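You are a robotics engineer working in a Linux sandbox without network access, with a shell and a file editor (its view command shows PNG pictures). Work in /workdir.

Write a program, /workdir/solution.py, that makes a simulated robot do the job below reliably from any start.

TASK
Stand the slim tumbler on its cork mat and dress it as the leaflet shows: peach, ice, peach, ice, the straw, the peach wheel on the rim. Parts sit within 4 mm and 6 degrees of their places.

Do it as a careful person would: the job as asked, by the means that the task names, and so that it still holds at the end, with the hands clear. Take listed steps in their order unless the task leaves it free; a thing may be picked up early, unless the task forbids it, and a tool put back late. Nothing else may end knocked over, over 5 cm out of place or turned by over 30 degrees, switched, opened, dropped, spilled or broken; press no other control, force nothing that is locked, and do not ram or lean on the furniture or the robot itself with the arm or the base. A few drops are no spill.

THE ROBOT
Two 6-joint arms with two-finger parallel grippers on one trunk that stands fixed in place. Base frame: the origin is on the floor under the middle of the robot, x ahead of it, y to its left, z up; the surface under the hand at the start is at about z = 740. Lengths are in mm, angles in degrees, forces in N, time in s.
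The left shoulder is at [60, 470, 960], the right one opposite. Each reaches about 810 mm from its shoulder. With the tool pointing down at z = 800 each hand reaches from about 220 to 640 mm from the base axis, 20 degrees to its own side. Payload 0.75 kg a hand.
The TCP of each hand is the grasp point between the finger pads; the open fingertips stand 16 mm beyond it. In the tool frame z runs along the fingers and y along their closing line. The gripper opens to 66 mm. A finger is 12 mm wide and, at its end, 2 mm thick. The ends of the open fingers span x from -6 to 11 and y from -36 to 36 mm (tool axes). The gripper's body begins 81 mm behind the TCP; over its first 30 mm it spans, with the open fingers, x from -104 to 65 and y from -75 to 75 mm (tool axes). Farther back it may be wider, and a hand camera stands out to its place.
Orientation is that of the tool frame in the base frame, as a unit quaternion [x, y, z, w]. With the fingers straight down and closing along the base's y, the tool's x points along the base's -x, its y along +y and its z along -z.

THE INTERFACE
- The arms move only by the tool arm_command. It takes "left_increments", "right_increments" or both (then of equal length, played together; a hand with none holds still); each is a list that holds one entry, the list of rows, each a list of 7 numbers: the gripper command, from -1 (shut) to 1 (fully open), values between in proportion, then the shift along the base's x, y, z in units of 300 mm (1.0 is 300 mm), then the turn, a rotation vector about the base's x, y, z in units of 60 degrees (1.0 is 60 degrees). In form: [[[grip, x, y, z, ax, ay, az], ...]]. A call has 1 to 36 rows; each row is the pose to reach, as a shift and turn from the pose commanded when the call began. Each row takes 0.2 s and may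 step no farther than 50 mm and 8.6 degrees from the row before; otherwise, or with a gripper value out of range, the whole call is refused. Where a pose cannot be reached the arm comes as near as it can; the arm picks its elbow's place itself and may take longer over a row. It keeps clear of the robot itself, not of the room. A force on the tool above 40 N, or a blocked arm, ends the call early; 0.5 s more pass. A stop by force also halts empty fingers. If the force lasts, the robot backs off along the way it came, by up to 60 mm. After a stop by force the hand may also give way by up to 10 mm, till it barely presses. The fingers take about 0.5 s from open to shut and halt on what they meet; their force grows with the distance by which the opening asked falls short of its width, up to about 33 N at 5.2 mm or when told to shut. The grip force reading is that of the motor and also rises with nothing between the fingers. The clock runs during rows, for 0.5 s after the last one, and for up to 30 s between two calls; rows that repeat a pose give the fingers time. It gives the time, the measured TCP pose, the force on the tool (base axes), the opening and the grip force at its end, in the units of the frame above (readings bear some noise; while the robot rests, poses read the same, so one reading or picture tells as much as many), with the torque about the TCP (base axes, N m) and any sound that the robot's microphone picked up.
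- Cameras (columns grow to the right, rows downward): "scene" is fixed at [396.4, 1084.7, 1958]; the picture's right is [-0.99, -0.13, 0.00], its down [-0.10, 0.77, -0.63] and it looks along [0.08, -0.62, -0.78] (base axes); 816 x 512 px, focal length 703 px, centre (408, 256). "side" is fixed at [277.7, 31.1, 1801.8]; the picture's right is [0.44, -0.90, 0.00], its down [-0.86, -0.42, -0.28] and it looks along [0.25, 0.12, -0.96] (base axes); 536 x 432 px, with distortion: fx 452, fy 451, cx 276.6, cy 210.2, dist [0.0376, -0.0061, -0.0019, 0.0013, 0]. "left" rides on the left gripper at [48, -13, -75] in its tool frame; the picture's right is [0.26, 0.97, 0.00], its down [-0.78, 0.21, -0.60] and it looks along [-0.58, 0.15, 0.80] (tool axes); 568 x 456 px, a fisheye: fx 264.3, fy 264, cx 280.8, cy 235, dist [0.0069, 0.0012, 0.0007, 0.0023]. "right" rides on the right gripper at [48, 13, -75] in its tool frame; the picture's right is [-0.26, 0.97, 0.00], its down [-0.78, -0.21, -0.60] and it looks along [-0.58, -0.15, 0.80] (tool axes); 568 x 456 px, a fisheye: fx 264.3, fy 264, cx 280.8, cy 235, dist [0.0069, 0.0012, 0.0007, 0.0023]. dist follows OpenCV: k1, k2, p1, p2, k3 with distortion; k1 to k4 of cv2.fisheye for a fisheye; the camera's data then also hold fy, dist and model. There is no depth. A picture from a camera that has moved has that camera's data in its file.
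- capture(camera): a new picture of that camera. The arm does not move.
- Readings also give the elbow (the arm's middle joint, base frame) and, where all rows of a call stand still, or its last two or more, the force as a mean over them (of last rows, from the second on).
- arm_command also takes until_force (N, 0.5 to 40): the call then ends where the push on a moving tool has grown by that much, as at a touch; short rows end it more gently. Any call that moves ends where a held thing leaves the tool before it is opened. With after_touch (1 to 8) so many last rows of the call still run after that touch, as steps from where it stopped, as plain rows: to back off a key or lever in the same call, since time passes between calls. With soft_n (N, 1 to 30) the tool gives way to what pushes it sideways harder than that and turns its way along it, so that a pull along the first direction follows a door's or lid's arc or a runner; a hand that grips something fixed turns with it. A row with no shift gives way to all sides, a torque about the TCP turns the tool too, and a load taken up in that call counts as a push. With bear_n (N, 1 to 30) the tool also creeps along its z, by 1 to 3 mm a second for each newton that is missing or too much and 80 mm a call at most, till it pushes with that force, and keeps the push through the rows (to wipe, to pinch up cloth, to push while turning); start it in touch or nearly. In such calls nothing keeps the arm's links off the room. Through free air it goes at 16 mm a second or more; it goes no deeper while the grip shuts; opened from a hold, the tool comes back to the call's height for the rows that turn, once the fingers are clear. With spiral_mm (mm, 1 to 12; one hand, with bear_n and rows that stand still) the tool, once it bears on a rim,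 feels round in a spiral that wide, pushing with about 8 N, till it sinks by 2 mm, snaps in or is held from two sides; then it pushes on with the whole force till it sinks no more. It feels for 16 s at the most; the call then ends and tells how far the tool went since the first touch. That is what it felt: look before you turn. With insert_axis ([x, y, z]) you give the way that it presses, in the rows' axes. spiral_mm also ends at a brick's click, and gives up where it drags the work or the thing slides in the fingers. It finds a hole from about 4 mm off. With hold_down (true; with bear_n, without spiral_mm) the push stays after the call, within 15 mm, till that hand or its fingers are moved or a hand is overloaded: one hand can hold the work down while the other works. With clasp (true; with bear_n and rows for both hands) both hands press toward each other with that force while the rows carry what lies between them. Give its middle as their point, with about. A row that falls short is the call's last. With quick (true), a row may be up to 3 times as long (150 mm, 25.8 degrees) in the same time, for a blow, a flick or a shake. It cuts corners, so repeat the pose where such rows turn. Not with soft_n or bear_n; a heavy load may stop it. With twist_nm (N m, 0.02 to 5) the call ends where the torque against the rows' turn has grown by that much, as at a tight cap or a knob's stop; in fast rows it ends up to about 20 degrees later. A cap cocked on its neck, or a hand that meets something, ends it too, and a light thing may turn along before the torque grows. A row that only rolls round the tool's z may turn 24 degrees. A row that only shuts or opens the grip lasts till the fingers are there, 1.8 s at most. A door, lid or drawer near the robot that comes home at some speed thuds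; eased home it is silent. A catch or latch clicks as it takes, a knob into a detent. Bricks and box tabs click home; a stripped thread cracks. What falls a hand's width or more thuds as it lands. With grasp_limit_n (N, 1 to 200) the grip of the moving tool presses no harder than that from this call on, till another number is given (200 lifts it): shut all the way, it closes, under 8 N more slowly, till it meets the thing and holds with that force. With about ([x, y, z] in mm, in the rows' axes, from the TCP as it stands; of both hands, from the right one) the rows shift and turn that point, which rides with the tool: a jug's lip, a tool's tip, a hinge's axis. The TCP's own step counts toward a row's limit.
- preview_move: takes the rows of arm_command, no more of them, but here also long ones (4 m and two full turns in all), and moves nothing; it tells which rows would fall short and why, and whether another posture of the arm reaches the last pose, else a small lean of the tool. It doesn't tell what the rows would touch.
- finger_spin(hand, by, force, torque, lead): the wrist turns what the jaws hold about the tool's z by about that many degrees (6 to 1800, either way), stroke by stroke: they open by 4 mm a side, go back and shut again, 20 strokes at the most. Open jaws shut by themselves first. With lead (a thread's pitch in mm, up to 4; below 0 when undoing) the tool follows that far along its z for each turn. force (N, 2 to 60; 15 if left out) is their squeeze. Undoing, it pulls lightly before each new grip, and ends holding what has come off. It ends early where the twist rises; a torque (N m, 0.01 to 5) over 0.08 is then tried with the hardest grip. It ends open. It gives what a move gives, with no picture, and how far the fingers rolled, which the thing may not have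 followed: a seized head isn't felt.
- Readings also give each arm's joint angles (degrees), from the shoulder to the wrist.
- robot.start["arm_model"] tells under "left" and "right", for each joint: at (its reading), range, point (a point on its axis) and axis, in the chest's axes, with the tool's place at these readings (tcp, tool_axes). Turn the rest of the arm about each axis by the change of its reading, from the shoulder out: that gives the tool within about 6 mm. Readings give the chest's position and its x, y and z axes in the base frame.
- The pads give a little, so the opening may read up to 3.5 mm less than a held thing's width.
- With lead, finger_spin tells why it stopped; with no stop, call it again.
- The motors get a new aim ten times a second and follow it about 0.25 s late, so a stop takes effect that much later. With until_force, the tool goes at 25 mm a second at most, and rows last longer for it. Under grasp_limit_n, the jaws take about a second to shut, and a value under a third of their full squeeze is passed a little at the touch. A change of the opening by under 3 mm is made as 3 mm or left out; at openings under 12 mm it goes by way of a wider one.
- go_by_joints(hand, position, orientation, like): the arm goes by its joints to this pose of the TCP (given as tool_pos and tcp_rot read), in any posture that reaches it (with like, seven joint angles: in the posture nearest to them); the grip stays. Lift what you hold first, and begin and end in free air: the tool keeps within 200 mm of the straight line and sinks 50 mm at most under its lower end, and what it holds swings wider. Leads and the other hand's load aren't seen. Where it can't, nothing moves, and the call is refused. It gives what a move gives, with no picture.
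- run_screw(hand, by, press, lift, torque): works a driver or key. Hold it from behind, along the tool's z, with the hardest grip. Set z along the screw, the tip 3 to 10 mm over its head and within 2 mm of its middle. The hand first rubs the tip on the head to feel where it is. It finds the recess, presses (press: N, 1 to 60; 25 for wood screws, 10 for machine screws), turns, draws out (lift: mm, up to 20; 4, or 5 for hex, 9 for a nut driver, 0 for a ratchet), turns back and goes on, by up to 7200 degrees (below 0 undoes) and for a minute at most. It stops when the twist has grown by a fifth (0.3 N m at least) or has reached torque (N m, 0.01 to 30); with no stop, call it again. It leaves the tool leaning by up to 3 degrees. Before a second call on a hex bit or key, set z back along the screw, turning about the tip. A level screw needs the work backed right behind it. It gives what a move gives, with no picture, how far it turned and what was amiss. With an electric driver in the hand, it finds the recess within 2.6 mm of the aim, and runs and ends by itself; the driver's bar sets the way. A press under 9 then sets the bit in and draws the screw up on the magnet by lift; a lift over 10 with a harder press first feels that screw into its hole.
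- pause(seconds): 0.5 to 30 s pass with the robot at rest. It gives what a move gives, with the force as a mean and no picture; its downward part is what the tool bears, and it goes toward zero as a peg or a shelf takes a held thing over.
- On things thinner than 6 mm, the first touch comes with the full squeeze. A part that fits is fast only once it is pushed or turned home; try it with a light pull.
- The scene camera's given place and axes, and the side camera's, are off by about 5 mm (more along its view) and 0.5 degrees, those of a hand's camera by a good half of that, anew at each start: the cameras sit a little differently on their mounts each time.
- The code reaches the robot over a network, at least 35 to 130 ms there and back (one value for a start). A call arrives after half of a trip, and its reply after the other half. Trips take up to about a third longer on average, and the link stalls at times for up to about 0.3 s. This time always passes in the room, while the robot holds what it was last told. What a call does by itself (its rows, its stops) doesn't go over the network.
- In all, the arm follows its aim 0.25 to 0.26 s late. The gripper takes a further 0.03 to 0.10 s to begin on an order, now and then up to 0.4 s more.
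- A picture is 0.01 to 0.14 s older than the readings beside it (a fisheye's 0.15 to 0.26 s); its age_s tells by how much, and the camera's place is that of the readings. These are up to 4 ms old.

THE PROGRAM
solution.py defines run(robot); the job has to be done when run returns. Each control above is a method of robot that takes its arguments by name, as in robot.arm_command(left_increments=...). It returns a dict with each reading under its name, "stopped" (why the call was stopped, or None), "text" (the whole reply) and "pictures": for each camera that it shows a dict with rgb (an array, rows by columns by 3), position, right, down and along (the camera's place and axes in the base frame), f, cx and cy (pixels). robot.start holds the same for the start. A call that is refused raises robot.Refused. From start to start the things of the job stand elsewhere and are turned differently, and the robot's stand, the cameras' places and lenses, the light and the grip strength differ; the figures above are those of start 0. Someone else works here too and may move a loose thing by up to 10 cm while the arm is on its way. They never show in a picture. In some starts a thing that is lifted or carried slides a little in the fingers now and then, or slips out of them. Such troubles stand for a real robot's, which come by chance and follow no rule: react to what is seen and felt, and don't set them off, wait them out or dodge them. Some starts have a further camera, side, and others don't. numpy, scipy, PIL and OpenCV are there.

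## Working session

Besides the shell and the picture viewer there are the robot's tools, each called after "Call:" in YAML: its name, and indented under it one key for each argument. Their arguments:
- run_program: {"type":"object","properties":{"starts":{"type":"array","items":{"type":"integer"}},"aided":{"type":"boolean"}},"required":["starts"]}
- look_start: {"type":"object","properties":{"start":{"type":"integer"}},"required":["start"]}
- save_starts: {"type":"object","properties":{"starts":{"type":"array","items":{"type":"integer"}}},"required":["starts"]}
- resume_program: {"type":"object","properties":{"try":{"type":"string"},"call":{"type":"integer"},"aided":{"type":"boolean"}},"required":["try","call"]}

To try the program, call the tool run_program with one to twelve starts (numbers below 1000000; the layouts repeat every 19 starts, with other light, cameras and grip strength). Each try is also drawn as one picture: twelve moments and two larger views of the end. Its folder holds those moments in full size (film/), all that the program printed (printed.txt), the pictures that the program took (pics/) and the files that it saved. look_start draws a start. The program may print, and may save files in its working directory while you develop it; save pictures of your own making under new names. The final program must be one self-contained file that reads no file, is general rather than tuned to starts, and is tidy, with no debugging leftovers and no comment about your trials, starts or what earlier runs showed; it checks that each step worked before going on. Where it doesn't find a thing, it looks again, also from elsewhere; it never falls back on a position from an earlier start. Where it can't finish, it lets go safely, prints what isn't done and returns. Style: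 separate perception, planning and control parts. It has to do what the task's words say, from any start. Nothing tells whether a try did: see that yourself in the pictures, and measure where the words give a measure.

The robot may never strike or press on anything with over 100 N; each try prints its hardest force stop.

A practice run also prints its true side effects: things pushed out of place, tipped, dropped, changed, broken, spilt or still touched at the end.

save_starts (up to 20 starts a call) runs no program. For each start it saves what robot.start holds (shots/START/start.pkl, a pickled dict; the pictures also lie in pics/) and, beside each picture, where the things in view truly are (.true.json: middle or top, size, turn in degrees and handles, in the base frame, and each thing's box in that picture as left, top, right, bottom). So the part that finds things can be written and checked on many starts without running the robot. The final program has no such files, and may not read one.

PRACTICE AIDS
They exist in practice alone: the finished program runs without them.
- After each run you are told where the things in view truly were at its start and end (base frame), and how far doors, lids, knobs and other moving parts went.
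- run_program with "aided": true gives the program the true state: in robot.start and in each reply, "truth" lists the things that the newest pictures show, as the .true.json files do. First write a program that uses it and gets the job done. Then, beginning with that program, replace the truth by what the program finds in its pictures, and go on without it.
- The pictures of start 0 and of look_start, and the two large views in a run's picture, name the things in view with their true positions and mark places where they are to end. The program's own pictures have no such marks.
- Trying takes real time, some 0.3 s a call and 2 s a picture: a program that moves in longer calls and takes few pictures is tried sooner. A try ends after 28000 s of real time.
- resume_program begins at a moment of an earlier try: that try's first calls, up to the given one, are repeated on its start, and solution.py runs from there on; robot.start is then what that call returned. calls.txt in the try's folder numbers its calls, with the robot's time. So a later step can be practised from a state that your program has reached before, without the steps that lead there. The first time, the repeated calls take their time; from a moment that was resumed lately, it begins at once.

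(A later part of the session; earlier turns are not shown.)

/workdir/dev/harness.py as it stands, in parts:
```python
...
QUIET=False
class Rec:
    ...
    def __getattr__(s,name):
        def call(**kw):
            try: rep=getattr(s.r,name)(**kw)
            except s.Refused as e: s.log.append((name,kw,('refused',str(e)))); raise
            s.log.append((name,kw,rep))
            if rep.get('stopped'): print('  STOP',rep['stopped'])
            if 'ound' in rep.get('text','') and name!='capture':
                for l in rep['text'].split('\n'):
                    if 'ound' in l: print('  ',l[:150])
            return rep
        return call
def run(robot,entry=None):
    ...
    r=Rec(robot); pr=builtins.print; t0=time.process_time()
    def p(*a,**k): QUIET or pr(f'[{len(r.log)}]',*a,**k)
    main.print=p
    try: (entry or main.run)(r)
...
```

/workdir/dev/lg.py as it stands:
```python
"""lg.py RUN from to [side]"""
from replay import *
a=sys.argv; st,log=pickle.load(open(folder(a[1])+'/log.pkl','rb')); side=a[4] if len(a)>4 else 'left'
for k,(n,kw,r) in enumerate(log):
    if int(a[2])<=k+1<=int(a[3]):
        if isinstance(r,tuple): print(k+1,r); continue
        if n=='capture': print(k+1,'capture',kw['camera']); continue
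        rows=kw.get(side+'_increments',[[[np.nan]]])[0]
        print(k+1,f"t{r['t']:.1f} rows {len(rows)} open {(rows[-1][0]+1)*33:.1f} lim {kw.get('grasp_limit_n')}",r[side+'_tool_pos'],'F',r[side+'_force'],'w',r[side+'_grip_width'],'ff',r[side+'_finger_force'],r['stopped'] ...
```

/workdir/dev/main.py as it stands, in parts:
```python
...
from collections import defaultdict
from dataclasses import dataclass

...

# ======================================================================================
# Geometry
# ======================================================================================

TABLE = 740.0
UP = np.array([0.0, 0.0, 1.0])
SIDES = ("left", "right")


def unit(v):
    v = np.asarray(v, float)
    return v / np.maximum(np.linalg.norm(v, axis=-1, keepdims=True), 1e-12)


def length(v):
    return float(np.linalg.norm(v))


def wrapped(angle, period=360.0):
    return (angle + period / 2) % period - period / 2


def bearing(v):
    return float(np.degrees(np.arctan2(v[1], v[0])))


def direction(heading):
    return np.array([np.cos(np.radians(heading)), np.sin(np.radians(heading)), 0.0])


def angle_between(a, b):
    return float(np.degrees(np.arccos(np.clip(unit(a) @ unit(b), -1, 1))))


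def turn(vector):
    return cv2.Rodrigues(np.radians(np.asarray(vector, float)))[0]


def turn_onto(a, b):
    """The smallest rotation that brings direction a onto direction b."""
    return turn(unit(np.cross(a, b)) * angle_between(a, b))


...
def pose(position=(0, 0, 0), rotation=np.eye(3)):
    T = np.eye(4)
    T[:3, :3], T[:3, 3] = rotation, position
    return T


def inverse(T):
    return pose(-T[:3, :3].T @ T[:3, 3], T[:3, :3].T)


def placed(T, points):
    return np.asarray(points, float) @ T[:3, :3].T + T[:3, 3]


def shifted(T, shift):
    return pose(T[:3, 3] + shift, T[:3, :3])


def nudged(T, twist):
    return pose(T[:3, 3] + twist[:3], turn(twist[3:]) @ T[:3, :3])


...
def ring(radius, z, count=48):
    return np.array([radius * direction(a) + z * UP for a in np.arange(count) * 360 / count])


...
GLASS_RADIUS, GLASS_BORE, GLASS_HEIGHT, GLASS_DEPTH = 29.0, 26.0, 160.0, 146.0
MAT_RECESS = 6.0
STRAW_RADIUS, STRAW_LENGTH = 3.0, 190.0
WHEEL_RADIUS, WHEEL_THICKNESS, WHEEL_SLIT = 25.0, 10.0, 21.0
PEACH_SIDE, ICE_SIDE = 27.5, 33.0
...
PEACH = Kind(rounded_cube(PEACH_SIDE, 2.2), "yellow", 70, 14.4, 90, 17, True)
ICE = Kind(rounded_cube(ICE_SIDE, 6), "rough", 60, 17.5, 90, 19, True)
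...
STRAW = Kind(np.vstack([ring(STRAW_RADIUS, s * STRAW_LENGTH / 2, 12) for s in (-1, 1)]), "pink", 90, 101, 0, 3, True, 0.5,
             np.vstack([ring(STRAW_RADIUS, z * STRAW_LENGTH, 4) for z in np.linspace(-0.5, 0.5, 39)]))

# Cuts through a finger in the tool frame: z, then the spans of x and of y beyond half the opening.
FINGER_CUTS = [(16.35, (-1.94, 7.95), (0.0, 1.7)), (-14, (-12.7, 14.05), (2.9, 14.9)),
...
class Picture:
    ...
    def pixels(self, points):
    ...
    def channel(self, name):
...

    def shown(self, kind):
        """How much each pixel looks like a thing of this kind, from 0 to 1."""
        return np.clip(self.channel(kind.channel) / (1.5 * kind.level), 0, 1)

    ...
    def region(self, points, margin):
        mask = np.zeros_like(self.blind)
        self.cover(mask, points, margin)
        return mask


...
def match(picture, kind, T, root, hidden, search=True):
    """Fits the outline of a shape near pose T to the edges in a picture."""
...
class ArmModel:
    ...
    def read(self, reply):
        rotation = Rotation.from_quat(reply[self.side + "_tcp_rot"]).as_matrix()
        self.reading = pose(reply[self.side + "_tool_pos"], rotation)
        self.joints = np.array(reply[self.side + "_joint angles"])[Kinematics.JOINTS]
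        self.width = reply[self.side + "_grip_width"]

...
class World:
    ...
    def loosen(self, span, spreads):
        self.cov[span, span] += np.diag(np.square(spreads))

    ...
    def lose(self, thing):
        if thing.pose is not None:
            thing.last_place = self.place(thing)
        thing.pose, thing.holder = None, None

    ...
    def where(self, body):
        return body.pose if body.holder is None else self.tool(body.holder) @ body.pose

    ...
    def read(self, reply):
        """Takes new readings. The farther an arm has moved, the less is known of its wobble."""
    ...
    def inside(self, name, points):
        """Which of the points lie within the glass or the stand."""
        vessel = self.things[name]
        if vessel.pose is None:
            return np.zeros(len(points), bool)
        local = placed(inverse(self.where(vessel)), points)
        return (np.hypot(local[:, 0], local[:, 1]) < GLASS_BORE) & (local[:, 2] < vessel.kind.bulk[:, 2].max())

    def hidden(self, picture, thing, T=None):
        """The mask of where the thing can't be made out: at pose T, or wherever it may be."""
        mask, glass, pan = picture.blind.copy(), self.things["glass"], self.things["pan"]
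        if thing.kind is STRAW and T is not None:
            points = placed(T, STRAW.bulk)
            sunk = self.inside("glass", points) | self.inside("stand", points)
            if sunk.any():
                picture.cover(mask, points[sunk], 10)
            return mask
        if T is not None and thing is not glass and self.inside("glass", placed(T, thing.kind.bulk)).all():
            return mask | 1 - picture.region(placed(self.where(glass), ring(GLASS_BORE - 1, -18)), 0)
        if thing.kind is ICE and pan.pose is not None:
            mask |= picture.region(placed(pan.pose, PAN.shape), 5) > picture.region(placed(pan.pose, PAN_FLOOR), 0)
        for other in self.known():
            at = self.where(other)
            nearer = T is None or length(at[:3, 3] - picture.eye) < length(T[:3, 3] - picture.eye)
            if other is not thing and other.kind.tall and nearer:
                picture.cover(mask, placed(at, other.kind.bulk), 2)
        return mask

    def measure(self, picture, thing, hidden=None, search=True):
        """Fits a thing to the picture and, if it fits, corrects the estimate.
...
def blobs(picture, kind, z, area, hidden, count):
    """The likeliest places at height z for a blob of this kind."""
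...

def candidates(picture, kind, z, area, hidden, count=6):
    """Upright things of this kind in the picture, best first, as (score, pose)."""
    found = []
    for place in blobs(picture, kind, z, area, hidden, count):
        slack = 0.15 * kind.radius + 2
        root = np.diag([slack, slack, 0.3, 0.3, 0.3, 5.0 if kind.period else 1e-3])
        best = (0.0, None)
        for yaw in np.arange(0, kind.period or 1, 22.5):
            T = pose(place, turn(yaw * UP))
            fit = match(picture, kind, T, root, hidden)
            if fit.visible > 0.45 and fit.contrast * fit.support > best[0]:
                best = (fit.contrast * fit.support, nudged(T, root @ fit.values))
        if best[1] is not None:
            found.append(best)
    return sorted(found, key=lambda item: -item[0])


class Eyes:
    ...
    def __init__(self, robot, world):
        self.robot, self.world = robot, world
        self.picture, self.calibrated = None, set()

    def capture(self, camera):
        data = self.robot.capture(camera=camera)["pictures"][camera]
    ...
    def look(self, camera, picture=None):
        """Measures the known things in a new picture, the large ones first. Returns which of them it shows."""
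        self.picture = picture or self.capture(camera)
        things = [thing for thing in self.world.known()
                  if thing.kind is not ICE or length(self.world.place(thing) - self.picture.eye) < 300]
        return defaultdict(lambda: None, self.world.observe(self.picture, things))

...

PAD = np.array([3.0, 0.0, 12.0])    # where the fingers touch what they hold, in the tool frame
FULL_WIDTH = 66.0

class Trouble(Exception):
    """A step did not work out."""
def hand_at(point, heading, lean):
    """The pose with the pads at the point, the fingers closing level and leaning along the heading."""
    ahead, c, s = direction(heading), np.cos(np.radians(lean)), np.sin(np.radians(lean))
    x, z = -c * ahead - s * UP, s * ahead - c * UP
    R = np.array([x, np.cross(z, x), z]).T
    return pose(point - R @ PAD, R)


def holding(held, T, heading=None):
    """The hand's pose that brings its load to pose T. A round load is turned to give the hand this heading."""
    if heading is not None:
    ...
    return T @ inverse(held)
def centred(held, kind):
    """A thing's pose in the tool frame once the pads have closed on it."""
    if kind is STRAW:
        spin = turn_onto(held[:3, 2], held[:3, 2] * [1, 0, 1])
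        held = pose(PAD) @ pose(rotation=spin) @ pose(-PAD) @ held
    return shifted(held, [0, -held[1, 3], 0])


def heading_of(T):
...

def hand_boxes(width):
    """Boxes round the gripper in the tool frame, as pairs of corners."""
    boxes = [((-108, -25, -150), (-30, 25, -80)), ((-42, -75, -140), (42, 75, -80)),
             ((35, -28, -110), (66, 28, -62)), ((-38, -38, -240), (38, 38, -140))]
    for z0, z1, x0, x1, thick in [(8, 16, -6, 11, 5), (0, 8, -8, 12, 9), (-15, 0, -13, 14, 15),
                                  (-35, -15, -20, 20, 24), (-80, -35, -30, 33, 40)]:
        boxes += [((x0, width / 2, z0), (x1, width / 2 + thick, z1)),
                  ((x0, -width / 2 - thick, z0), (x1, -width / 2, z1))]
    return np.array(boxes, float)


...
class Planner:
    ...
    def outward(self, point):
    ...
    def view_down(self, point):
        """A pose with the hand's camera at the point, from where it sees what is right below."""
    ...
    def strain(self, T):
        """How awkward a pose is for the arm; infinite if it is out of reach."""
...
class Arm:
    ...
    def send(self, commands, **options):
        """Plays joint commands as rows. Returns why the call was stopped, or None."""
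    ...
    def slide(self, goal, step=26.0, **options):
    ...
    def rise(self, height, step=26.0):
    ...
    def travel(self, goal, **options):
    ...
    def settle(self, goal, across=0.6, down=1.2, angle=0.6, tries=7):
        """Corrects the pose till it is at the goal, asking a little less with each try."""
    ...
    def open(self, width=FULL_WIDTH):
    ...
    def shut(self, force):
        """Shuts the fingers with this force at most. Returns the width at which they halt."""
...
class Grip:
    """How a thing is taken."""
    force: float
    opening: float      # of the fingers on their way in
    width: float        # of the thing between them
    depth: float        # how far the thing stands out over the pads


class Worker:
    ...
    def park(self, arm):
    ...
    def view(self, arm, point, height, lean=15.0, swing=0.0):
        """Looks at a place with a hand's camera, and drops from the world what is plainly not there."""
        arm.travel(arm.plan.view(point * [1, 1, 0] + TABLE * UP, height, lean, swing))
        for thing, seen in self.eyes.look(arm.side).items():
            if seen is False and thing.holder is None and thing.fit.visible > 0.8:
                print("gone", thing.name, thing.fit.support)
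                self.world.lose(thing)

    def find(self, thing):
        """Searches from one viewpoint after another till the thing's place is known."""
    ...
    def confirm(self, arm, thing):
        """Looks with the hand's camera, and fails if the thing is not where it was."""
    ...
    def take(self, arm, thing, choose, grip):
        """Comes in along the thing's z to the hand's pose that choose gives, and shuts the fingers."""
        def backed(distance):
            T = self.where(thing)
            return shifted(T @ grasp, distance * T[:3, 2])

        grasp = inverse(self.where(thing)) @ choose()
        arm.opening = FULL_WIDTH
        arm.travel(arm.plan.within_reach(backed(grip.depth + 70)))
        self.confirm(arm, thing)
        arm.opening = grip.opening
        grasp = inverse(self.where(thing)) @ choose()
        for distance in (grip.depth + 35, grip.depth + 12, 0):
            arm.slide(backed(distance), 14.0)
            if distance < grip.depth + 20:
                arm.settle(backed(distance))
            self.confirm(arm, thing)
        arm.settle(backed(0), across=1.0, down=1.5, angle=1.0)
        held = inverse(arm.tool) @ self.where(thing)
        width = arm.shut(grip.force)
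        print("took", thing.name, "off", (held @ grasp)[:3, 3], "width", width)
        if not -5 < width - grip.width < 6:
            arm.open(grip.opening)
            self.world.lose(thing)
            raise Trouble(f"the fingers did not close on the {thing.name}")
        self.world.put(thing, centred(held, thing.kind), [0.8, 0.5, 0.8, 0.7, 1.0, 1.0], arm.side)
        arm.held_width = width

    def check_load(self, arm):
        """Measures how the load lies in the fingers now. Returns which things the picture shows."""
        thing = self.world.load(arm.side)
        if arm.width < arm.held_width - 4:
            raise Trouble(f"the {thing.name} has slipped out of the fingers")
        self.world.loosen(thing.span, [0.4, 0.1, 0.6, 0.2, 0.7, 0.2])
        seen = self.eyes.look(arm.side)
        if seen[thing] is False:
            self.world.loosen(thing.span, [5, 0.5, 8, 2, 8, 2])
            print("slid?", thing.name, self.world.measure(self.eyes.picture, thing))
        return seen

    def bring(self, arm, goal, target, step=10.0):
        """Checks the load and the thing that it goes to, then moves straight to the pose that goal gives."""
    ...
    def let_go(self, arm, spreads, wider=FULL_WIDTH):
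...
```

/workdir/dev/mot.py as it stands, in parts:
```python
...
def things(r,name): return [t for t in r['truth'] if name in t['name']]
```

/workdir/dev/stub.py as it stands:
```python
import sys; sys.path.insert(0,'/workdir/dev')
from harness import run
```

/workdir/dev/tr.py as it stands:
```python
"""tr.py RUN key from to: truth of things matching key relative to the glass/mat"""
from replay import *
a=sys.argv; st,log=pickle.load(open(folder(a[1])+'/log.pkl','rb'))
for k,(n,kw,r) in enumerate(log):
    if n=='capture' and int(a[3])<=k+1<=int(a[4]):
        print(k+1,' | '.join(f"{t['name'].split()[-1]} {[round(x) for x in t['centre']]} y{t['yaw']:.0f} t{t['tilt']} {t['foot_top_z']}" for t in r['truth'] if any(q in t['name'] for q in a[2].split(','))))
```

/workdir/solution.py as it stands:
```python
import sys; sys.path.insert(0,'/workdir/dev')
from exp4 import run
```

View /workdir/tmp/a.png

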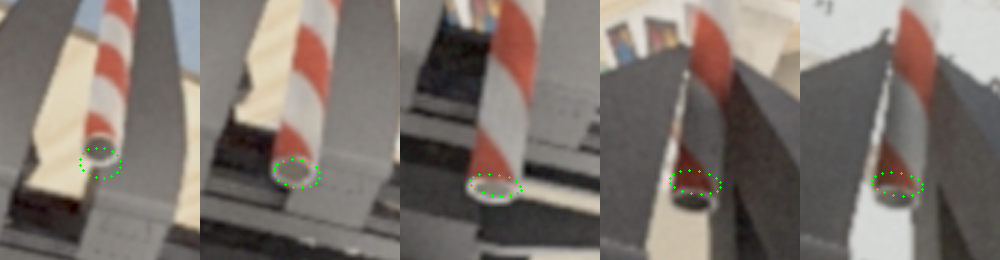

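```bash
cd /workdir && python - <<'EOF'
import re
def sub(f,a,b,n=1):
    s=open(f).read(); assert s.count(a)>=1,(f,a); open(f,'w').write(s.replace(a,b) if n==0 else s.replace(a,b,n))
p1,p2,p3,p4,p5,p6=[f'src/{x}.py' for x in 'p1_geometry p2_perception p3_eyes p4_planning p5_control p6_job'.split()]
sub(p1,"from dataclasses import dataclass","from dataclasses import dataclass, replace")
sub(p1,'''def nudged(T, twist):''','''def swung(T, pivot, vector):
    R = turn(vector)
    return pose(pivot - R @ pivot, R) @ T


def nudged(T, twist):''')
sub(p2,"STRAW_RADIUS, STRAW_LENGTH = 3.0, 190.0","STRAW_RADIUS, STRAW_LENGTH, STRAW_PITCH = 3.0, 190.0, 19.0")
sub(p2,'''# Cuts through a finger''','''PAD = np.array([3.0, 0.0, 12.0])    # where the fingers touch what they hold, in the tool frame
# Cuts through a finger''')
sub(p4,"PAD = np.array([3.0, 0.0, 12.0])    # where the fingers touch what they hold, in the tool frame\n","")
sub(p2,'''    def shown(self, kind):''','''    def compare(self, earlier, points, earlier_points):
        """Adds the channel "change": what differs from an earlier picture, laid over this one at the points."""
        warp = cv2.estimateAffine2D(earlier.pixels(earlier_points), self.pixels(points), method=cv2.LMEDS)[0]
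        change = cv2.GaussianBlur(self.rgb - cv2.warpAffine(earlier.rgb, warp, self.rgb.shape[1::-1]), (0, 0), 1.3)
        change = np.minimum(np.linalg.norm(change, axis=2), 60)
        self.channels["change"] = cv2.morphologyEx(change, cv2.MORPH_CLOSE, np.ones((4, 4)))

    def stripes(self, T, along):
        """The stripes on a stretch of a straw at pose T, as a complex number: their strength and phase."""
        facing = np.cross(T[:3, 2], np.cross(self.eye - T[:3, 3], T[:3, 2]))
        uv = self.pixels(placed(T, along[:, None] * UP) + STRAW_RADIUS * unit(facing))
        pink, red = (map_coordinates(image, uv.T[::-1], order=1) for image in (self.channel("pink"), self.rgb[..., 0]))
        phase = 2 * np.pi * along / STRAW_PITCH
        waves = np.c_[np.cos(phase), np.sin(phase), np.ones(len(phase))]
        return complex(*np.linalg.lstsq(waves, pink / (red + 10), rcond=None)[0][:2])

    def shown(self, kind):''')
sub(p2,'''        if T is not None and thing is not glass and self.inside("glass", placed(T, thing.kind.bulk)).all():
            return mask | 1 - picture.region(placed(self.where(glass), ring(GLASS_BORE - 1, -18)), 0)
''','')
sub(p2,'''        mask, glass, pan = picture.blind.copy(), self.things["glass"], self.things["pan"]''','''        mask, pan = picture.blind.copy(), self.things["pan"]''')
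sub(p2,'''def candidates(picture, kind, z, area, hidden, count=6):
    """Upright things of this kind in the picture, best first, as (score, pose)."""
    found = []
    for place in blobs(picture, kind, z, area, hidden, count):
        slack = 0.15 * kind.radius + 2
        root = np.diag([slack, slack, 0.3, 0.3, 0.3, 5.0 if kind.period else 1e-3])
        best = (0.0, None)
        for yaw in np.arange(0, kind.period or 1, 22.5):
            T = pose(place, turn(yaw * UP))
            fit = match(picture, kind, T, root, hidden)
            if fit.visible > 0.45 and fit.contrast * fit.support > best[0]:
                best = (fit.contrast * fit.support, nudged(T, root @ fit.values))
        if best[1] is not None:
            found.append(best)
    return sorted(found, key=lambda item: -item[0])''','''def best_turn(picture, kind, place, spreads, hidden):
    """Fits a thing near a place, however it is turned. Returns a score and the pose."""
    root, best = np.diag(spreads), (0.0, None)
    for yaw in np.arange(0, kind.period or 1, 22.5):
        T = pose(place, turn(yaw * UP))
        fit = match(picture, kind, T, root, hidden)
        if fit.visible > 0.45 and fit.contrast * fit.support > best[0]:
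            best = (fit.contrast * fit.support, nudged(T, root @ fit.values))
    return best


def candidates(picture, kind, z, area, hidden, count=6):
    """Upright things of this kind in the picture, best first, as (score, pose)."""
    slack = 0.15 * kind.radius + 2
    spreads = [slack, slack, 0.3, 0.3, 0.3, 5.0 if kind.period else 1e-3]
    found = [best_turn(picture, kind, place, spreads, hidden) for place in blobs(picture, kind, z, area, hidden, count)]
    return sorted(found, key=lambda item: -item[0])''')
sub(p3,'''        self.picture, self.calibrated = None, set()
''','''        self.picture, self.calibrated = None, set()
        self.last_inside, self.stripes = None, None
''')
open(p3,'a').write('''
    def spot_in_glass(self, piece, depth):
        """Finds the piece that is new in the last picture, which looks down into the glass.

        Returns its pose from the middle of the rim, or None.
        """
        picture, rim, kind = self.picture, self.world.place(self.world.things["glass"]), piece.kind
        marks = ring(GLASS_BORE, -120, 8)
        if kind is ICE:
            earlier, earlier_rim = self.last_inside
            picture.compare(earlier, rim + marks, earlier_rim + marks)
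            kind = replace(kind, channel="change", level=35)
        hidden = picture.blind | 1 - picture.region(rim + ring(GLASS_BORE - 1, -18), 0)
        score, T = best_turn(picture, kind, rim - depth * UP, [4, 4, 1.5, 6, 6, 8], hidden)
        print("in glass", piece.name, round(score, 2), T is not None and (T[:3, 3] - rim, round(wrapped(bearing(T[:3, 0]), 90))))  # dbg
        if score < 0.12:
            return None
        self.last_inside = picture, rim
        return shifted(T, -rim)

    def track_straw(self, straw):
        """Corrects the held straw by its stripes: its lean toward the camera, and its place along itself.

        Returns how far it has slid up in the fingers since the last time.
        """
        world, picture = self.world, self.picture
        tool, T = world.tool(straw.holder), world.where(straw)
        pads = placed(tool, PAD)
        along = np.arange(placed(inverse(T), pads)[2] - 5, 6 - STRAW_LENGTH / 2, -0.5)
        sunk = world.inside("glass", placed(T, along[:, None] * UP))
        if not sunk.any():
            axis = unit(np.cross(picture.eye - pads, T[:3, 2]))
            T = max((swung(T, pads, angle * axis) for angle in np.arange(-6, 6, 0.1)),
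                    key=lambda T: abs(picture.stripes(T, along)))
        stripes = picture.stripes(T, along[:int(np.clip((~sunk).sum(), 38, 76))])
        self.stripes = self.stripes or stripes
        slid = wrapped(np.angle(stripes / self.stripes) * STRAW_PITCH / (2 * np.pi) - 3.5, STRAW_PITCH) + 3.5
        straw.pose = inverse(tool) @ T @ pose(slid * UP)
        return slid
''')
sub(p4,'''        spin = turn_onto(held[:3, 2], held[:3, 2] * [1, 0, 1])
        held = pose(PAD) @ pose(rotation=spin) @ pose(-PAD) @ held
''','''        held = pose(PAD, turn_onto(held[:3, 2], held[:3, 2] * [1, 0, 1])) @ shifted(held, -PAD)
''')
sub(p4,'''def hand_boxes(width):''','''def widest_gap(obstacles):
    """The side of the glass on which the straw has most room. Obstacles are (points, how far they give way)."""
    hulls = [(cv2.convexHull(points[:, :2].astype(np.float32)), give) for points, give in obstacles]
    sides = np.arange(0, 360, 4.0)
    rooms = np.array([[give - cv2.pointPolygonTest(hull, (GLASS_BORE - STRAW_RADIUS) * direction(side)[:2], True)
                       for hull, give in hulls] for side in sides]) - STRAW_RADIUS
    risks = sum(np.roll(np.exp(-rooms / 1.5).sum(1), k) for k in range(-2, 3))
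    print("gap", sides[np.argmin(risks)], rooms[np.argmin(risks)])  # dbg
    return float(sides[np.argmin(risks)])


def hand_boxes(width):''')
open(p5,'a').write('''
    def pinch(self, width):
        """Closes on a thin, soft thing by asking for just under its width, since shutting would crush it."""
        for squeeze in (1.0, 1.0, 1.3, 1.3, 1.6, 1.6, 1.8, 1.8):
            self.open(width + 4.5)
            self.opening = width - squeeze
            self.send([self.command] * 3, grasp_limit_n=2)
            print("pinch", squeeze, self.width)  # dbg
            if self.width < width - 0.55:
                break
        return self.width
''')
s=open(p6).read()
a=s.index('# ======================================================================================\n# The job: its steps')
s=s[:a]+'''# ======================================================================================
# The job: its steps
# ======================================================================================

class Job(Worker):
    TRIES = 5
    PIECES = ("peach 1", "ice 1", "peach 2", "ice 2")
    PIECE_GRIPS = {PEACH: Grip(3, 44, PEACH_SIDE, 7), ICE: Grip(6, 52, ICE_SIDE, 9)}
    STRAW_HOLD = 12.0   # from the straw's top to the left hand's pads

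    def __init__(self, robot):
        super().__init__(robot)
        self.glass, self.mat, self.straw, self.wheel = (self.things[n] for n in ("glass", "mat", "straw", "wheel"))
        self.filled, self.obstacles = 0.0, []
        self.straw_side = None

    def seat(self):
        return self.place(self.mat) + (GLASS_HEIGHT - MAT_RECESS) * UP

    def stand_glass(self):
        arm, glass, mat, seat = self.left, self.glass, self.mat, self.seat

        def choose():
            point, heading = self.place(glass) - 28 * UP, arm.plan.outward(seat())
            options = [(abs(lean - 20) / 3 + abs(swing) / 10 + arm.plan.strain(hand_at(seat(), heading, lean)),
                        hand_at(point, arm.plan.outward(point) + swing, lean))
                       for lean in range(10, 50, 5) for swing in (-30, -15, 0, 15, 30)]
            return arm.plan.choose(options, FULL_WIDTH, [glass])

        def over_seat(height):
            return holding(glass.pose, pose(seat() + height * UP), arm.plan.outward(seat()))

        self.find(mat)
        if glass.holder is None:
            self.find(glass)
            self.take(arm, glass, choose, Grip(25, FULL_WIDTH, 2 * GLASS_RADIUS, 28))
            arm.rise(26, 10.0)
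        self.check_load(arm)
        arm.travel(over_seat(22), level=True, step=14.0, gap=10.0)
        for height in (14, 9, 9):
            self.bring(arm, lambda: over_seat(height), mat, 8.0)
        for height in (3, -2):
            arm.slide(over_seat(height), 3.0)
        self.let_go(arm, [2, 2, 2, 1, 1, 0])
        self.eyes.look("left")
        arm.rise(60, 14.0)
        self.confirm(arm, glass)
        offset = self.place(glass) - seat()
        print("glass offset", offset, "tilt", round(angle_between(self.where(glass)[:3, 2], UP), 1))  # dbg
        if length(offset) > 3.2:
            raise Trouble("the glass is not in the middle of its mat")

    def look_into_glass(self):
        self.left.opening = FULL_WIDTH
        self.left.travel(self.left.plan.view_down(self.place(self.glass) + 120 * UP))
        self.confirm(self.left, self.glass)

    def add_piece(self, piece):
        arm, glass, grip = self.left, self.glass, self.PIECE_GRIPS[piece.kind]

        def choose():
            T, over = self.where(piece), self.place(glass) + 50 * UP
            options = [(abs(lean - 18) / 3 + arm.plan.strain(hand_at(over, arm.plan.outward(over), lean)),
                        hand_at(T[:3, 3] + 7 * UP, bearing(T[:3, 0]) + quarter, lean))
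                       for lean in range(0, 48, 6) for quarter in (0, 90, 180, 270)]
            return arm.plan.choose(options, grip.opening, [piece])

        def over_glass(height):
            return holding(piece.pose, pose(self.place(glass) + height * UP), arm.plan.outward(self.place(glass)))

        self.find(glass)
        if piece.holder is None:
            self.find(piece)
            self.take(arm, piece, choose, grip)
            arm.rise(45)
        self.check_load(arm)
        arm.travel(over_glass(52))
        for height in (26, 26, 4, -10 if piece.kind is PEACH else -5):
            self.bring(arm, lambda: over_glass(height), glass)
        arm.open(arm.width + 3.5)
        self.world.lose(piece)
        arm.rise(35, 12.0)
        self.look_into_glass()
        T = self.eyes.spot_in_glass(piece, GLASS_DEPTH - self.filled - 15)
        if T is None:
            raise Trouble(f"the {piece.name} has not landed in the glass")
        self.filled += 30.5
        self.obstacles.append((placed(T, piece.kind.shape), 1.5 if piece.kind is ICE else 0.0))
        self.done.add(piece)

    def fetch_straw(self):
        arm, straw = self.right, self.straw

        def choose():
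            T = self.where(straw)
            heading = arm.plan.outward(T[:3, 3]) - bearing(T[:3, 0])
            options = [(abs(swing - 30) / 10 + abs(lean - 70) / 5, T @ hand_at(0 * UP, heading + swing, lean))
                       for swing in range(-45, 61, 15) for lean in (60, 70)]
            return arm.plan.choose(options, 40, [straw], rise=110)

        self.park(self.left)
        self.find(straw)
        self.take(arm, straw, choose, Grip(4, 40, 2 * STRAW_RADIUS, STRAW_LENGTH / 2))
        arm.slide(shifted(arm.tool, 65 * self.where(straw)[:3, 2]), 10.0)

    def hand_over(self):
        giver, taker, straw = self.right, self.left, self.straw
        meeting = pose((420, 0, 930), turn(25 * direction(190)))
        giver.travel(holding(straw.pose, meeting, 90))
        self.check_load(giver)

        def choose():
            T = self.where(straw)
            facing = heading_of(inverse(T) @ giver.tool) + 180
            return T @ hand_at((STRAW_LENGTH / 2 - self.STRAW_HOLD) * UP, facing, 29)

        self.take(taker, straw, choose, Grip(4, 40, 2 * STRAW_RADIUS, self.STRAW_HOLD))
        giver.open(30)
        giver.slide(giver.tool @ pose((0, 0, -50)), 14.0)
        self.eyes.stripes = None
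        self.check_load(taker)
        giver.opening = FULL_WIDTH
        self.park(giver)

    def sink_straw(self, side):
        """Slides the straw down along the wall till it stops. Returns how deep its tip has got."""
        arm, straw, glass = self.left, self.straw, self.glass
        out = direction(side)

        def upright(depth):
            centre = self.place(glass) + 18 * out + (STRAW_LENGTH / 2 - depth) * UP
            return holding(straw.pose, pose(centre), arm.plan.outward(centre))

        def depth_of_tip():
            return self.place(glass)[2] - placed(self.where(straw), -STRAW_LENGTH / 2 * UP)[2]

        self.check_load(arm)
        arm.travel(upright(-25))
        for depth in (-8, -8, 8):
            self.bring(arm, lambda: upright(depth), glass, 7.0)
        entry = shifted(upright(0), 2.5 * out - self.place(glass))
        room = placed(entry, PAD)[2] - 14
        start = straw.pose
        for depth in [*np.arange(9, min(GLASS_DEPTH + 4, room), 11.5), min(GLASS_DEPTH + 4, room)]:
            goal = shifted(entry, self.place(glass) - depth * UP)
            goal = swung(goal, placed(goal, PAD), (1.8 + depth / 60) * np.cross(out, UP))
            arm.slide(goal, 6.0, rest=1)
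            arm.settle(goal, across=1.5, down=5.0, angle=1.0, tries=2)
            self.check_load(arm)
            slid = (inverse(start) @ straw.pose)[2, 3]
            print("  straw", depth, round(depth_of_tip(), 1), "slid", round(slid, 1), round(straw.fit.support, 2))  # dbg
            if slid > 3.5:
                break
        return depth_of_tip()

    def add_straw(self):
        arm, straw, glass = self.left, self.straw, self.glass
        self.find(glass)
        if straw.holder is None:
            self.fetch_straw()
        if straw.holder == "right":
            self.hand_over()
        side = self.straw_side = widest_gap(self.obstacles)
        depth = self.sink_straw(side)
        if depth < GLASS_DEPTH - 20:
            self.obstacles.append((ring(4, 0) + GLASS_BORE * direction(side), 0.0))
            arm.rise(depth + 20, 10.0)
            raise Trouble("a piece is in the straw's way")
        T = self.where(straw)
        upright = holding(straw.pose, pose(self.place(glass) + 22 * direction(side) + (STRAW_LENGTH / 2 - depth) * UP), heading_of(arm.tool))
        self.let_go(arm, [2, 2, 1, 2, 2, 0], 8)
        arm.rise(35, 8.0)
        arm.open()
        seen = self.eyes.look("left")[straw]
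        print("straw", seen, self.place(straw) - self.place(glass), angle_between(straw.pose[:3, 2], UP))  # dbg
        self.done.add(straw)

    def add_wheel(self):
        arm, wheel, glass = self.left, self.wheel, self.glass

        def on_rim(side, height):
            return self.place(glass) + 27.6 * direction(side) + (WHEEL_RADIUS - WHEEL_SLIT + height) * UP

        def places(held):
            return [(abs(swing) / 6, holding(held, pose(on_rim(side, 0)), side + flip), side, side + flip)
                    for swing in range(-90, 91, 15) for side in [self.straw_side + 180 + swing] for flip in (0, 180)]

        def choose():
            T, options = self.where(wheel), []
            for lean in range(0, 50, 5):
                grasp = hand_at(12 * UP, 0, lean)
                cost = abs(lean - 22) / 3 + min(cost + arm.plan.strain(shifted(at, 45 * UP))
                                                for cost, at, *_ in places(inverse(grasp)) if cost < 6)
                options += [(min(cost, 50), T @ hand_at(12 * UP, flip, lean)) for flip in (0, 180)]
            return arm.plan.choose(options, 30, [wheel], rise=40)

        self.find(glass)
        if wheel.holder is None:
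            self.find(wheel)
            self.take(arm, wheel, choose, Grip(None, 30, WHEEL_THICKNESS, 13))
            arm.rise(40, 8.0)
        self.check_load(arm)
        _, side, heading = arm.plan.choose(places(wheel.pose), 22, [glass], rise=45)

        def over_rim(height):
            return holding(wheel.pose, pose(on_rim(side, height)), heading)

        arm.travel(over_rim(45))
        for height in (27, 27, 13, 4):
            self.bring(arm, lambda: over_rim(height), glass, 5.0)
            print("  wheel", height, wheel.pose[:3, 3], round(wheel.fit.visible, 2), round(wheel.fit.support, 2))  # dbg
        self.check_load(arm)
        arm.slide(over_rim(-1.5), 3.0)
        self.let_go(arm, [2, 2, 2, 2, 0.5, 2], 10)
        arm.rise(35, 8.0)
        arm.open()
        self.confirm(arm, wheel)
        self.look_into_glass()
        print("wheel", side, heading, self.place(wheel) - on_rim(side, 0), wheel.pose[:3, 1])  # dbg

    def recover(self):
        for arm in self.arms.values():
            load = self.world.load(arm.side)
            if load is not None and arm.width < arm.held_width - 4:
                self.world.lose(load)
                arm.open()

    def complete(self, step):
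        for _ in range(self.TRIES):
            try:
                step()
                return True
            except Trouble as trouble:
                print(f"Trying again, as {trouble}.")
                self.recover()
        return False

    def run(self):
        steps = [("the survey", self.survey), ("the glass on its mat", self.stand_glass)]
        steps += [(name, lambda name=name: self.add_piece(self.things[name])) for name in self.PIECES]
        steps += [("the straw", self.add_straw), ("the wheel", self.add_wheel)]
        for index, (title, step) in enumerate(steps):
            if not self.complete(step):
                print("Not done:", ", ".join(title for title, _ in steps[index:]))
                return
        self.park(self.left)
        self.eyes.look("scene")


def run(robot):
    Job(robot).run()
'''
open(p6,'w').write(s)
sub(p6,"    force: float\n","    force: float        # or None for a pinch\n")
sub(p6,'''        width = arm.shut(grip.force)
        print("took", thing.name, "off", (held @ grasp)[:3, 3], "width", width)''','''        width = arm.shut(grip.force) if grip.force else arm.pinch(grip.width)
        print("took", thing.name, "off", (held @ grasp)[:3, 3], "width", width)  # dbg''')
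sub(p6,'''                print("gone", thing.name, thing.fit.support)''','''                print("gone", thing.name, round(thing.fit.support, 2))  # dbg''')
sub(p6,'''        if seen[thing] is False:
            self.world.loosen(thing.span, [5, 0.5, 8, 2, 8, 2])
            print("slid?", thing.name, self.world.measure(self.eyes.picture, thing))
        return seen''','''        if seen[thing] is False and thing.kind is not ICE:
            self.world.loosen(thing.span, [5, 0.5, 8, 2, 8, 2])
            seen[thing] = self.world.measure(self.eyes.picture, thing)
            print("slid?", thing.name, seen[thing])  # dbg
        if thing.kind is STRAW and arm is self.left:
            self.eyes.track_straw(thing)
        return seen''')
EOF
cat > dev/build.py <<'EOF'
import glob,sys
src='\n'.join(open(f).read().rstrip('\n')+'\n\n' for f in sorted(glob.glob('/workdir/src/p*.py'))).rstrip('\n')+'\n'
open('/workdir/dev/main.py','w').write(src)
if 'final' in sys.argv: open('/workdir/solution.py','w').write(''.join(l for l in src.splitlines(True) if not l.rstrip().endswith('# dbg')))
EOF
python - <<'EOF'
s=open('/workdir/dev/harness.py').read()
s=s.replace("""            if 'ound' in rep.get('text','') and name!='capture':
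                for l in rep['text'].split('\\n'):
                    if 'ound' in l: print('  ',l[:150])
""","")
s=s.replace("""    def p(*a,**k): QUIET or pr(f'[{len(r.log)}]',*a,**k)
""","""    dbg=open('dbg.txt','w')
    def p(*a,**k):
        pr(f'[{len(r.log)}]',*a,file=dbg,flush=True)
        if not QUIET and str(a[0]).startswith(('Try','Not','slid')): pr(f'[{len(r.log)}]',*a,**k)
""")
open('/workdir/dev/harness.py','w').write(s)
EOF
python dev/build.py && cp dev/stub.py solution.py && cd dev && python -c "import main" && python -m pyflakes main.py 2>&1 | head
```

```text
python3.13: No module named pyflakes
```

Call:
run_program:
  starts: [2,4]
  aided: true

```text
start 2: the program ran to its end; ended at 51 s after 39 calls; force stops 0; side effects: none; picture: runs/021_start2/film.png
truly, at the start (base frame, mm): rimmed cork mat middle [547.0, 239.0, 745.0], turned -102.0 degrees; slim sugared tumbler middle [469.0, 361.0, 820.0], turned -86.0 degrees; peach piece middle [451.0, 75.0, 764.0], turned -128.0 degrees; ice block middle [571.0, 510.0, 760.0], turned -110.0 degrees; peach piece middle [449.0, 8.0, 764.0], turned -148.0 degrees; ice block middle [543.0, 458.0, 760.0], turned -124.0 degrees; peach wheel middle [387.0, -12.0, 786.0], turned -140.0 degrees; striped straw middle [626.0, -135.0, 841.0], turned -140.0 degrees; steel ice pan middle [559.0, 484.0, 746.0], turned -118.0 degrees; garnish board middle [425.0, 20.0, 761.0], turned -140.0 degrees
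truly, at the end (base frame, mm): rimmed cork mat middle [547.0, 239.0, 745.0], turned -102.0 degrees; slim sugared tumbler middle [546.0, 239.0, 825.0], turned -96.0 degrees; peach piece middle [451.0, 75.0, 764.0], turned -128.0 degrees; ice block middle [571.0, 510.0, 760.0], turned -110.0 degrees; peach piece middle [449.0, 8.0, 764.0], turned -148.0 degrees; ice block middle [543.0, 458.0, 760.0], turned -124.0 degrees; peach wheel middle [387.0, -12.0, 786.0], turned -140.0 degrees; striped straw middle [626.0, -135.0, 841.0], turned -140.0 degrees; garnish board middle [425.0, 20.0, 761.0], turned -140.0 degrees; peach cube middle [349.0, -549.0, 753.0], turned -105.0 degrees; cocktail cherry middle [396.0, -561.0, 753.0], turned -78.0 degrees; wooden straw stand middle [626.0, -132.0, 765.0], turned -140.0 degrees; square fruit dish middle [366.0, -579.0, 746.0], turned -105.0 degrees; peach cube middle [383.0, -609.0, 753.0], turned -87.0 degrees
[39] Trying again, as no pose is in reach and clear.
[39] Trying again, as no pose is in reach and clear.
[39] Trying again, as no pose is in reach and clear.
[39] Trying again, as no pose is in reach and clear.
[39] Trying again, as no pose is in reach and clear.
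[39] Not done: peach 1, ice 1, peach 2, ice 2, the straw, the wheel
calls 39 pics 12 cpu 6

start 4: the program ran to its end; ended at 565 s after 470 calls; force stops 0; side effects: none; picture: runs/021_start4/film.png
truly, at the start (base frame, mm): rimmed cork mat middle [574.0, 240.0, 745.0], turned -114.0 degrees; slim sugared tumbler middle [684.0, 384.0, 820.0], turned -123.0 degrees; peach piece middle [458.0, 144.0, 764.0], turned -99.0 degrees; ice block middle [592.0, 536.0, 760.0], turned -95.0 degrees; peach piece middle [489.0, 84.0, 764.0], turned -119.0 degrees; ice block middle [578.0, 479.0, 760.0], turned -109.0 degrees; peach wheel middle [444.0, 37.0, 786.0], turned -111.0 degrees; striped straw middle [574.0, -179.0, 841.0], turned -74.0 degrees; garnish board middle [462.0, 84.0, 761.0], turned -111.0 degrees; wooden straw stand middle [571.0, -178.0, 765.0], turned -74.0 degrees; steel ice pan middle [587.0, 508.0, 746.0], turned -103.0 degrees
truly, at the end (base frame, mm): rimmed cork mat middle [566.0, 241.0, 745.0], turned -114.0 degrees; slim sugared tumbler middle [565.0, 241.0, 825.0], turned -140.0 degrees; peach piece middle [559.0, 240.0, 831.0], turned -107.0 degrees; ice block middle [558.0, 245.0, 862.0], turned 148.0 degrees; peach piece middle [570.0, 239.0, 773.0], turned -13.0 degrees; ice block middle [570.0, 244.0, 803.0], turned -149.0 degrees; peach wheel middle [444.0, 37.0, 786.0], turned -111.0 degrees; striped straw middle [436.0, -175.0, 743.0], turned -91.0 degrees; garnish board middle [462.0, 84.0, 761.0], turned -111.0 degrees; wooden straw stand middle [573.0, -178.0, 765.0], turned -74.0 degrees; steel ice pan middle [587.0, 508.0, 746.0], turned -103.0 degrees
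[36] Trying again, as the glass is not in the middle of its mat.
[78] Trying again, as the glass is not in the middle of its mat.
[120] Trying again, as the glass is not in the middle of its mat.
[162] Trying again, as the glass is not in the middle of its mat.
  STOP stopped in row 4 (left hand): the held thing left the tool; the commanded pose is now the measured one
[341] Trying again, as the left arm was stopped: stopped in row 4 (left hand): the held thing left the tool; the commanded pose is now the measured one.
[417] Trying again, as the straw is no longer in its place.
[432] Trying again, as the straw is not to be found.
[442] Trying again, as the straw is no longer in its place.
[456] Trying again, as the straw is not to be found.
[470] Trying again, as the straw is not to be found.
[470] Not done: the straw, the wheel
calls 470 pics 132 cpu 26
```

```bash
cd /workdir && cat runs/021_start4/dbg.txt | cut -c1-170 && cd dev && python tr.py 21/4 mat,tumbler 1 210 | awk 'NR%3==0' | cut -c1-150
```

```text
[14] took glass off [-1.1  0.1 -0.7] width 57.4
[36] glass offset [-3.2  1.2 -0.9] tilt 0.8
[36] Trying again, as the glass is not in the middle of its mat.
[51] took glass off [ 0.8  0.2 -0.2] width 57.4
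[78] glass offset [-3.6  1.3 -2.5] tilt 0.9
[78] Trying again, as the glass is not in the middle of its mat.
[94] took glass off [ 1.4 -0.1  0.9] width 57.1
[120] glass offset [-3.1  0.1 -1.5] tilt 1.3
[120] Trying again, as the glass is not in the middle of its mat.
[135] took glass off [ 0.3 -0.2 -0.4] width 57.1
[162] glass offset [-3.6  1.2 -0.9] tilt 0.8
[162] Trying again, as the glass is not in the middle of its mat.
[176] took glass off [-0.5 -0.5 -1.2] width 57.1
[200] glass offset [-2.9  0.3 -1. ] tilt 0.5
[220] took peach 1 off [-0.8  0.   0.9] width 26.4
[242] in glass peach 1 0.66 (array([   6.9,   -2.7, -131.1]), -14)
[244] gone pan 0.99
[266] took ice 1 off [-0.1 -0.3 -1.2] width 31.0
[290] in glass ice 1 0.48 (array([   3.4,    3.4, -101.3]), 30)
[306] took peach 2 off [-0.6 -0.8 -0.7] width 26.6
[325] in glass peach 2 0.64 (array([ -5.7,  -0.4, -70.7]), -20)
[340] took ice 2 off [-0.8  0.6 -0.9] width 31.0
[341] Trying again, as the left arm was stopped: stopped in row 4 (left hand): the held thing left the tool; the commanded pose is now the measured one.
[365] took ice 2 off [ 0.7 -1.   0.6] width 31.0
[394] in glass ice 2 0.32 (array([ -5.4,   3.3, -40.7]), -34)
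[412] took straw off [-0.6 -0.7 -0.6] width 4.8
[417] Trying again, as the straw is no longer in its place.
[432] Trying again, as the straw is not to be found.
[442] Trying again, as the straw is no longer in its place.
[456] Trying again, as the straw is not to be found.
[470] Trying again, as the straw is not to be found.
[470] Not done: the straw, the wheel
7 mat [574, 240, 745] y-114 t0 [740.0, 751.0] | tumbler [684, 384, 820] y-123 t0 [740.0, 900.0]
16 mat [574, 240, 745] y-114 t0 [740.0, 751.0] | tumbler [680, 385, 834] y-123 t1 [753.0, 914.0]
28 mat [574, 240, 745] y-114 t0 [740.0, 751.0] | tumbler [571, 241, 833] y-139 t1 [752.0, 914.0]
38 mat [574, 240, 745] y-114 t0 [740.0, 751.0] | tumbler [570, 241, 825] y-139 t0 [745.0, 905.0]
48 mat [574, 240, 745] y-114 t0 [740.0, 751.0] | tumbler [570, 241, 825] y-139 t0 [745.0, 905.0]
63 mat [570, 241, 745] y-114 t0 [740.0, 751.0] | tumbler [570, 241, 839] y-138 t2 [758.0, 920.0]
78 mat [571, 241, 745] y-114 t0 [740.0, 751.0] | tumbler [567, 242, 825] y-139 t0 [745.0, 905.0]
85 mat [571, 241, 745] y-114 t0 [740.0, 751.0] | tumbler [567, 242, 825] y-139 t0 [745.0, 905.0]
98 mat [567, 242, 745] y-114 t0 [740.0, 751.0] | tumbler [567, 240, 853] y-139 t1 [772.0, 934.0]
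118 mat [567, 242, 745] y-114 t0 [740.0, 751.0] | tumbler [566, 241, 825] y-139 t0 [745.0, 905.0]
124 mat [567, 242, 745] y-114 t0 [740.0, 751.0] | tumbler [566, 241, 825] y-139 t0 [745.0, 905.0]
137 mat [566, 242, 745] y-114 t0 [740.0, 751.0] | tumbler [562, 243, 841] y-140 t0 [760.0, 921.0]
152 mat [566, 242, 745] y-114 t0 [740.0, 751.0] | tumbler [566, 242, 834] y-139 t2 [753.0, 916.0]
164 mat [566, 242, 745] y-114 t0 [740.0, 751.0] | tumbler [565, 242, 825] y-140 t0 [745.0, 905.0]
174 mat [566, 242, 745] y-114 t0 [740.0, 751.0] | tumbler [565, 242, 825] y-140 t0 [745.0, 905.0]
187 mat [566, 242, 745] y-114 t0 [740.0, 751.0] | tumbler [566, 241, 840] y-140 t2 [759.0, 922.0]
200 mat [566, 242, 745] y-114 t0 [740.0, 751.0] | tumbler [565, 241, 825] y-140 t0 [745.0, 905.0]
206 mat [566, 242, 745] y-114 t0 [740.0, 751.0] | tumbler [565, 241, 825] y-140 t0 [745.0, 905.0]
```

View /workdir/runs/021_start4/film.png

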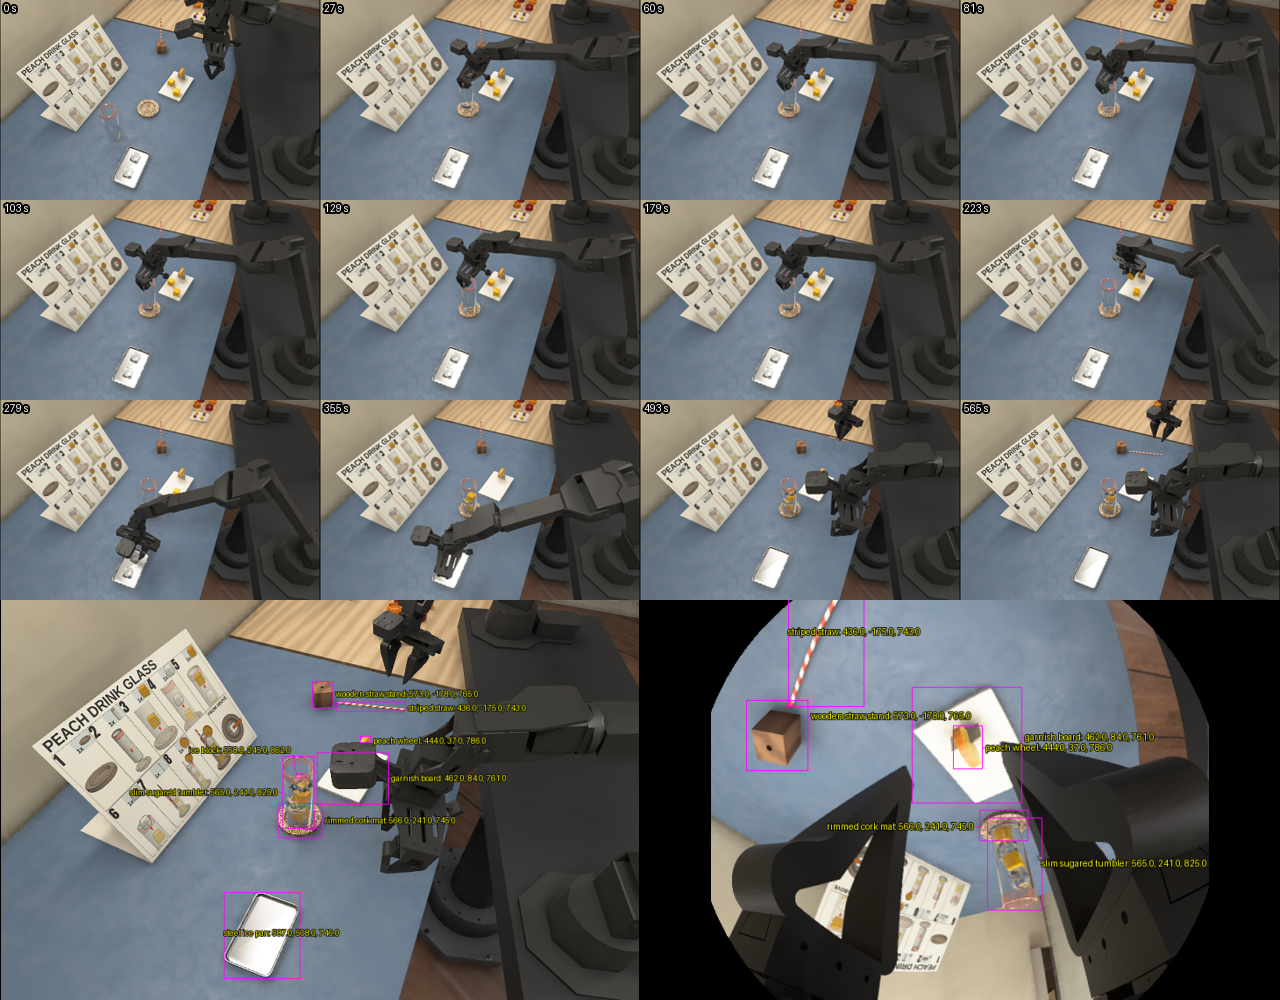

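```bash
cd /workdir/dev && python lg.py 21/4 338 343 | cut -c1-170; python lg.py 21/4 408 421 right | cut -c1-150; python tr.py 21/4 striped,stand 400 425; python show.py 21/4 "[407,411,415,417]" 4 0.75
```

```text
338 capture left
339 t367.8 rows 3 open 0.0 lim 6 [594.3, 535.1, 776.7] F [-0.4, 0.9, 2.5] w 31.0 ff 6.6 
340 t368.7 rows 2 open 0.0 lim None [594.4, 535.0, 776.7] F [-0.6, -0.3, 2.6] w 31.0 ff 6.8 
341 t370.6 rows 4 open 0.0 lim None [592.1, 534.1, 817.7] F [4.6, 0.5, 1.0] w 11.5 ff 0.0 stopped in row 4 (left hand): the held thing left the tool; the commanded pose i
342 t371.9 rows 2 open 66.0 lim None [592.1, 534.1, 817.7] F [3.9, 0.8, 0.3] w 66.0 ff 0.0 
343 t374.3 rows 9 open 66.0 lim None [518.1, 504.5, 891.7] F [11.4, 0.9, -2.8] w 66.0 ff 0.1 
408 t454.6 rows 2 open 40.0 lim None [573.2, -196.2, 842.5] F [0.6, 0.4, -7.6] w 40.1 ff 0.0 
409 capture right
410 t455.7 rows 2 open 40.0 lim None [572.6, -195.7, 844.3] F [0.0, 0.7, -7.2] w 40.1 ff 0.0 
411 t459.1 rows 3 open 0.0 lim 4 [573.0, -195.1, 845.7] F [-0.8, -1.1, 0.1] w 4.8 ff 5.2 
412 t460.0 rows 2 open 0.0 lim None [573.2, -195.1, 846.1] F [0.3, -1.1, 0.5] w 4.8 ff 5.5 
413 t462.4 rows 9 open 0.0 lim None [576.0, -194.7, 911.7] F [0.1, -0.1, -7.4] w 4.8 ff 4.9 
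414 t466.2 rows 16 open 0.0 lim None [415.9, 1.6, 943.4] F [-10.5, -8.8, 0.0] w 4.8 ff 4.5 
415 capture right
416 t472.2 rows 1 open nan lim None [416.2, 2.2, 944.1] F [-6.1, -6.1, 0.5] w 4.8 ff 5.0 
417 capture left
418 t478.2 rows 1 open nan lim None [416.4, 2.5, 944.1] F [-3.9, -3.4, 0.8] w 4.8 ff 5.3 
419 t482.4 rows 18 open 0.0 lim None [447.6, -244.4, 1009.1] F [10.7, 5.8, 1.3] w 4.8 ff 5.2 
420 capture right
421 t485.3 rows 11 open 0.0 lim None [490.0, -321.8, 972.5] F [2.3, 0.9, 3.7] w 4.8 ff 5.1 
401 straw [574, -179, 841] y-74 t2 [746.0, 936.0] | stand [571, -178, 765] y-74 t0 [740.0, 790.0]
405 straw [574, -179, 841] y-74 t2 [746.0, 936.0] | stand [571, -178, 765] y-74 t0 [740.0, 790.0]
409 straw [574, -179, 841] y-74 t2 [746.0, 936.0] | stand [571, -178, 765] y-74 t0 [740.0, 790.0]
415 straw [412, 10, 933] y-45 t25 [845.0, 1021.0] | stand [573, -178, 765] y-74 t0 [740.0, 790.0]
417 straw [413, 11, 934] y-45 t25 [846.0, 1022.0] | stand [573, -178, 765] y-74 t0 [740.0, 790.0]
420 straw [452, -243, 996] y-100 t44 [926.0, 1067.0] | stand [573, -178, 765] y-74 t0 [740.0, 790.0]
422 straw [491, -317, 959] y-72 t43 [886.0, 1032.0] | stand [573, -178, 765] y-74 t0 [740.0, 790.0]
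424 straw [412, -170, 963] y-131 t40 [888.0, 1038.0] | stand [573, -178, 765] y-74 t0 [740.0, 790.0]
```

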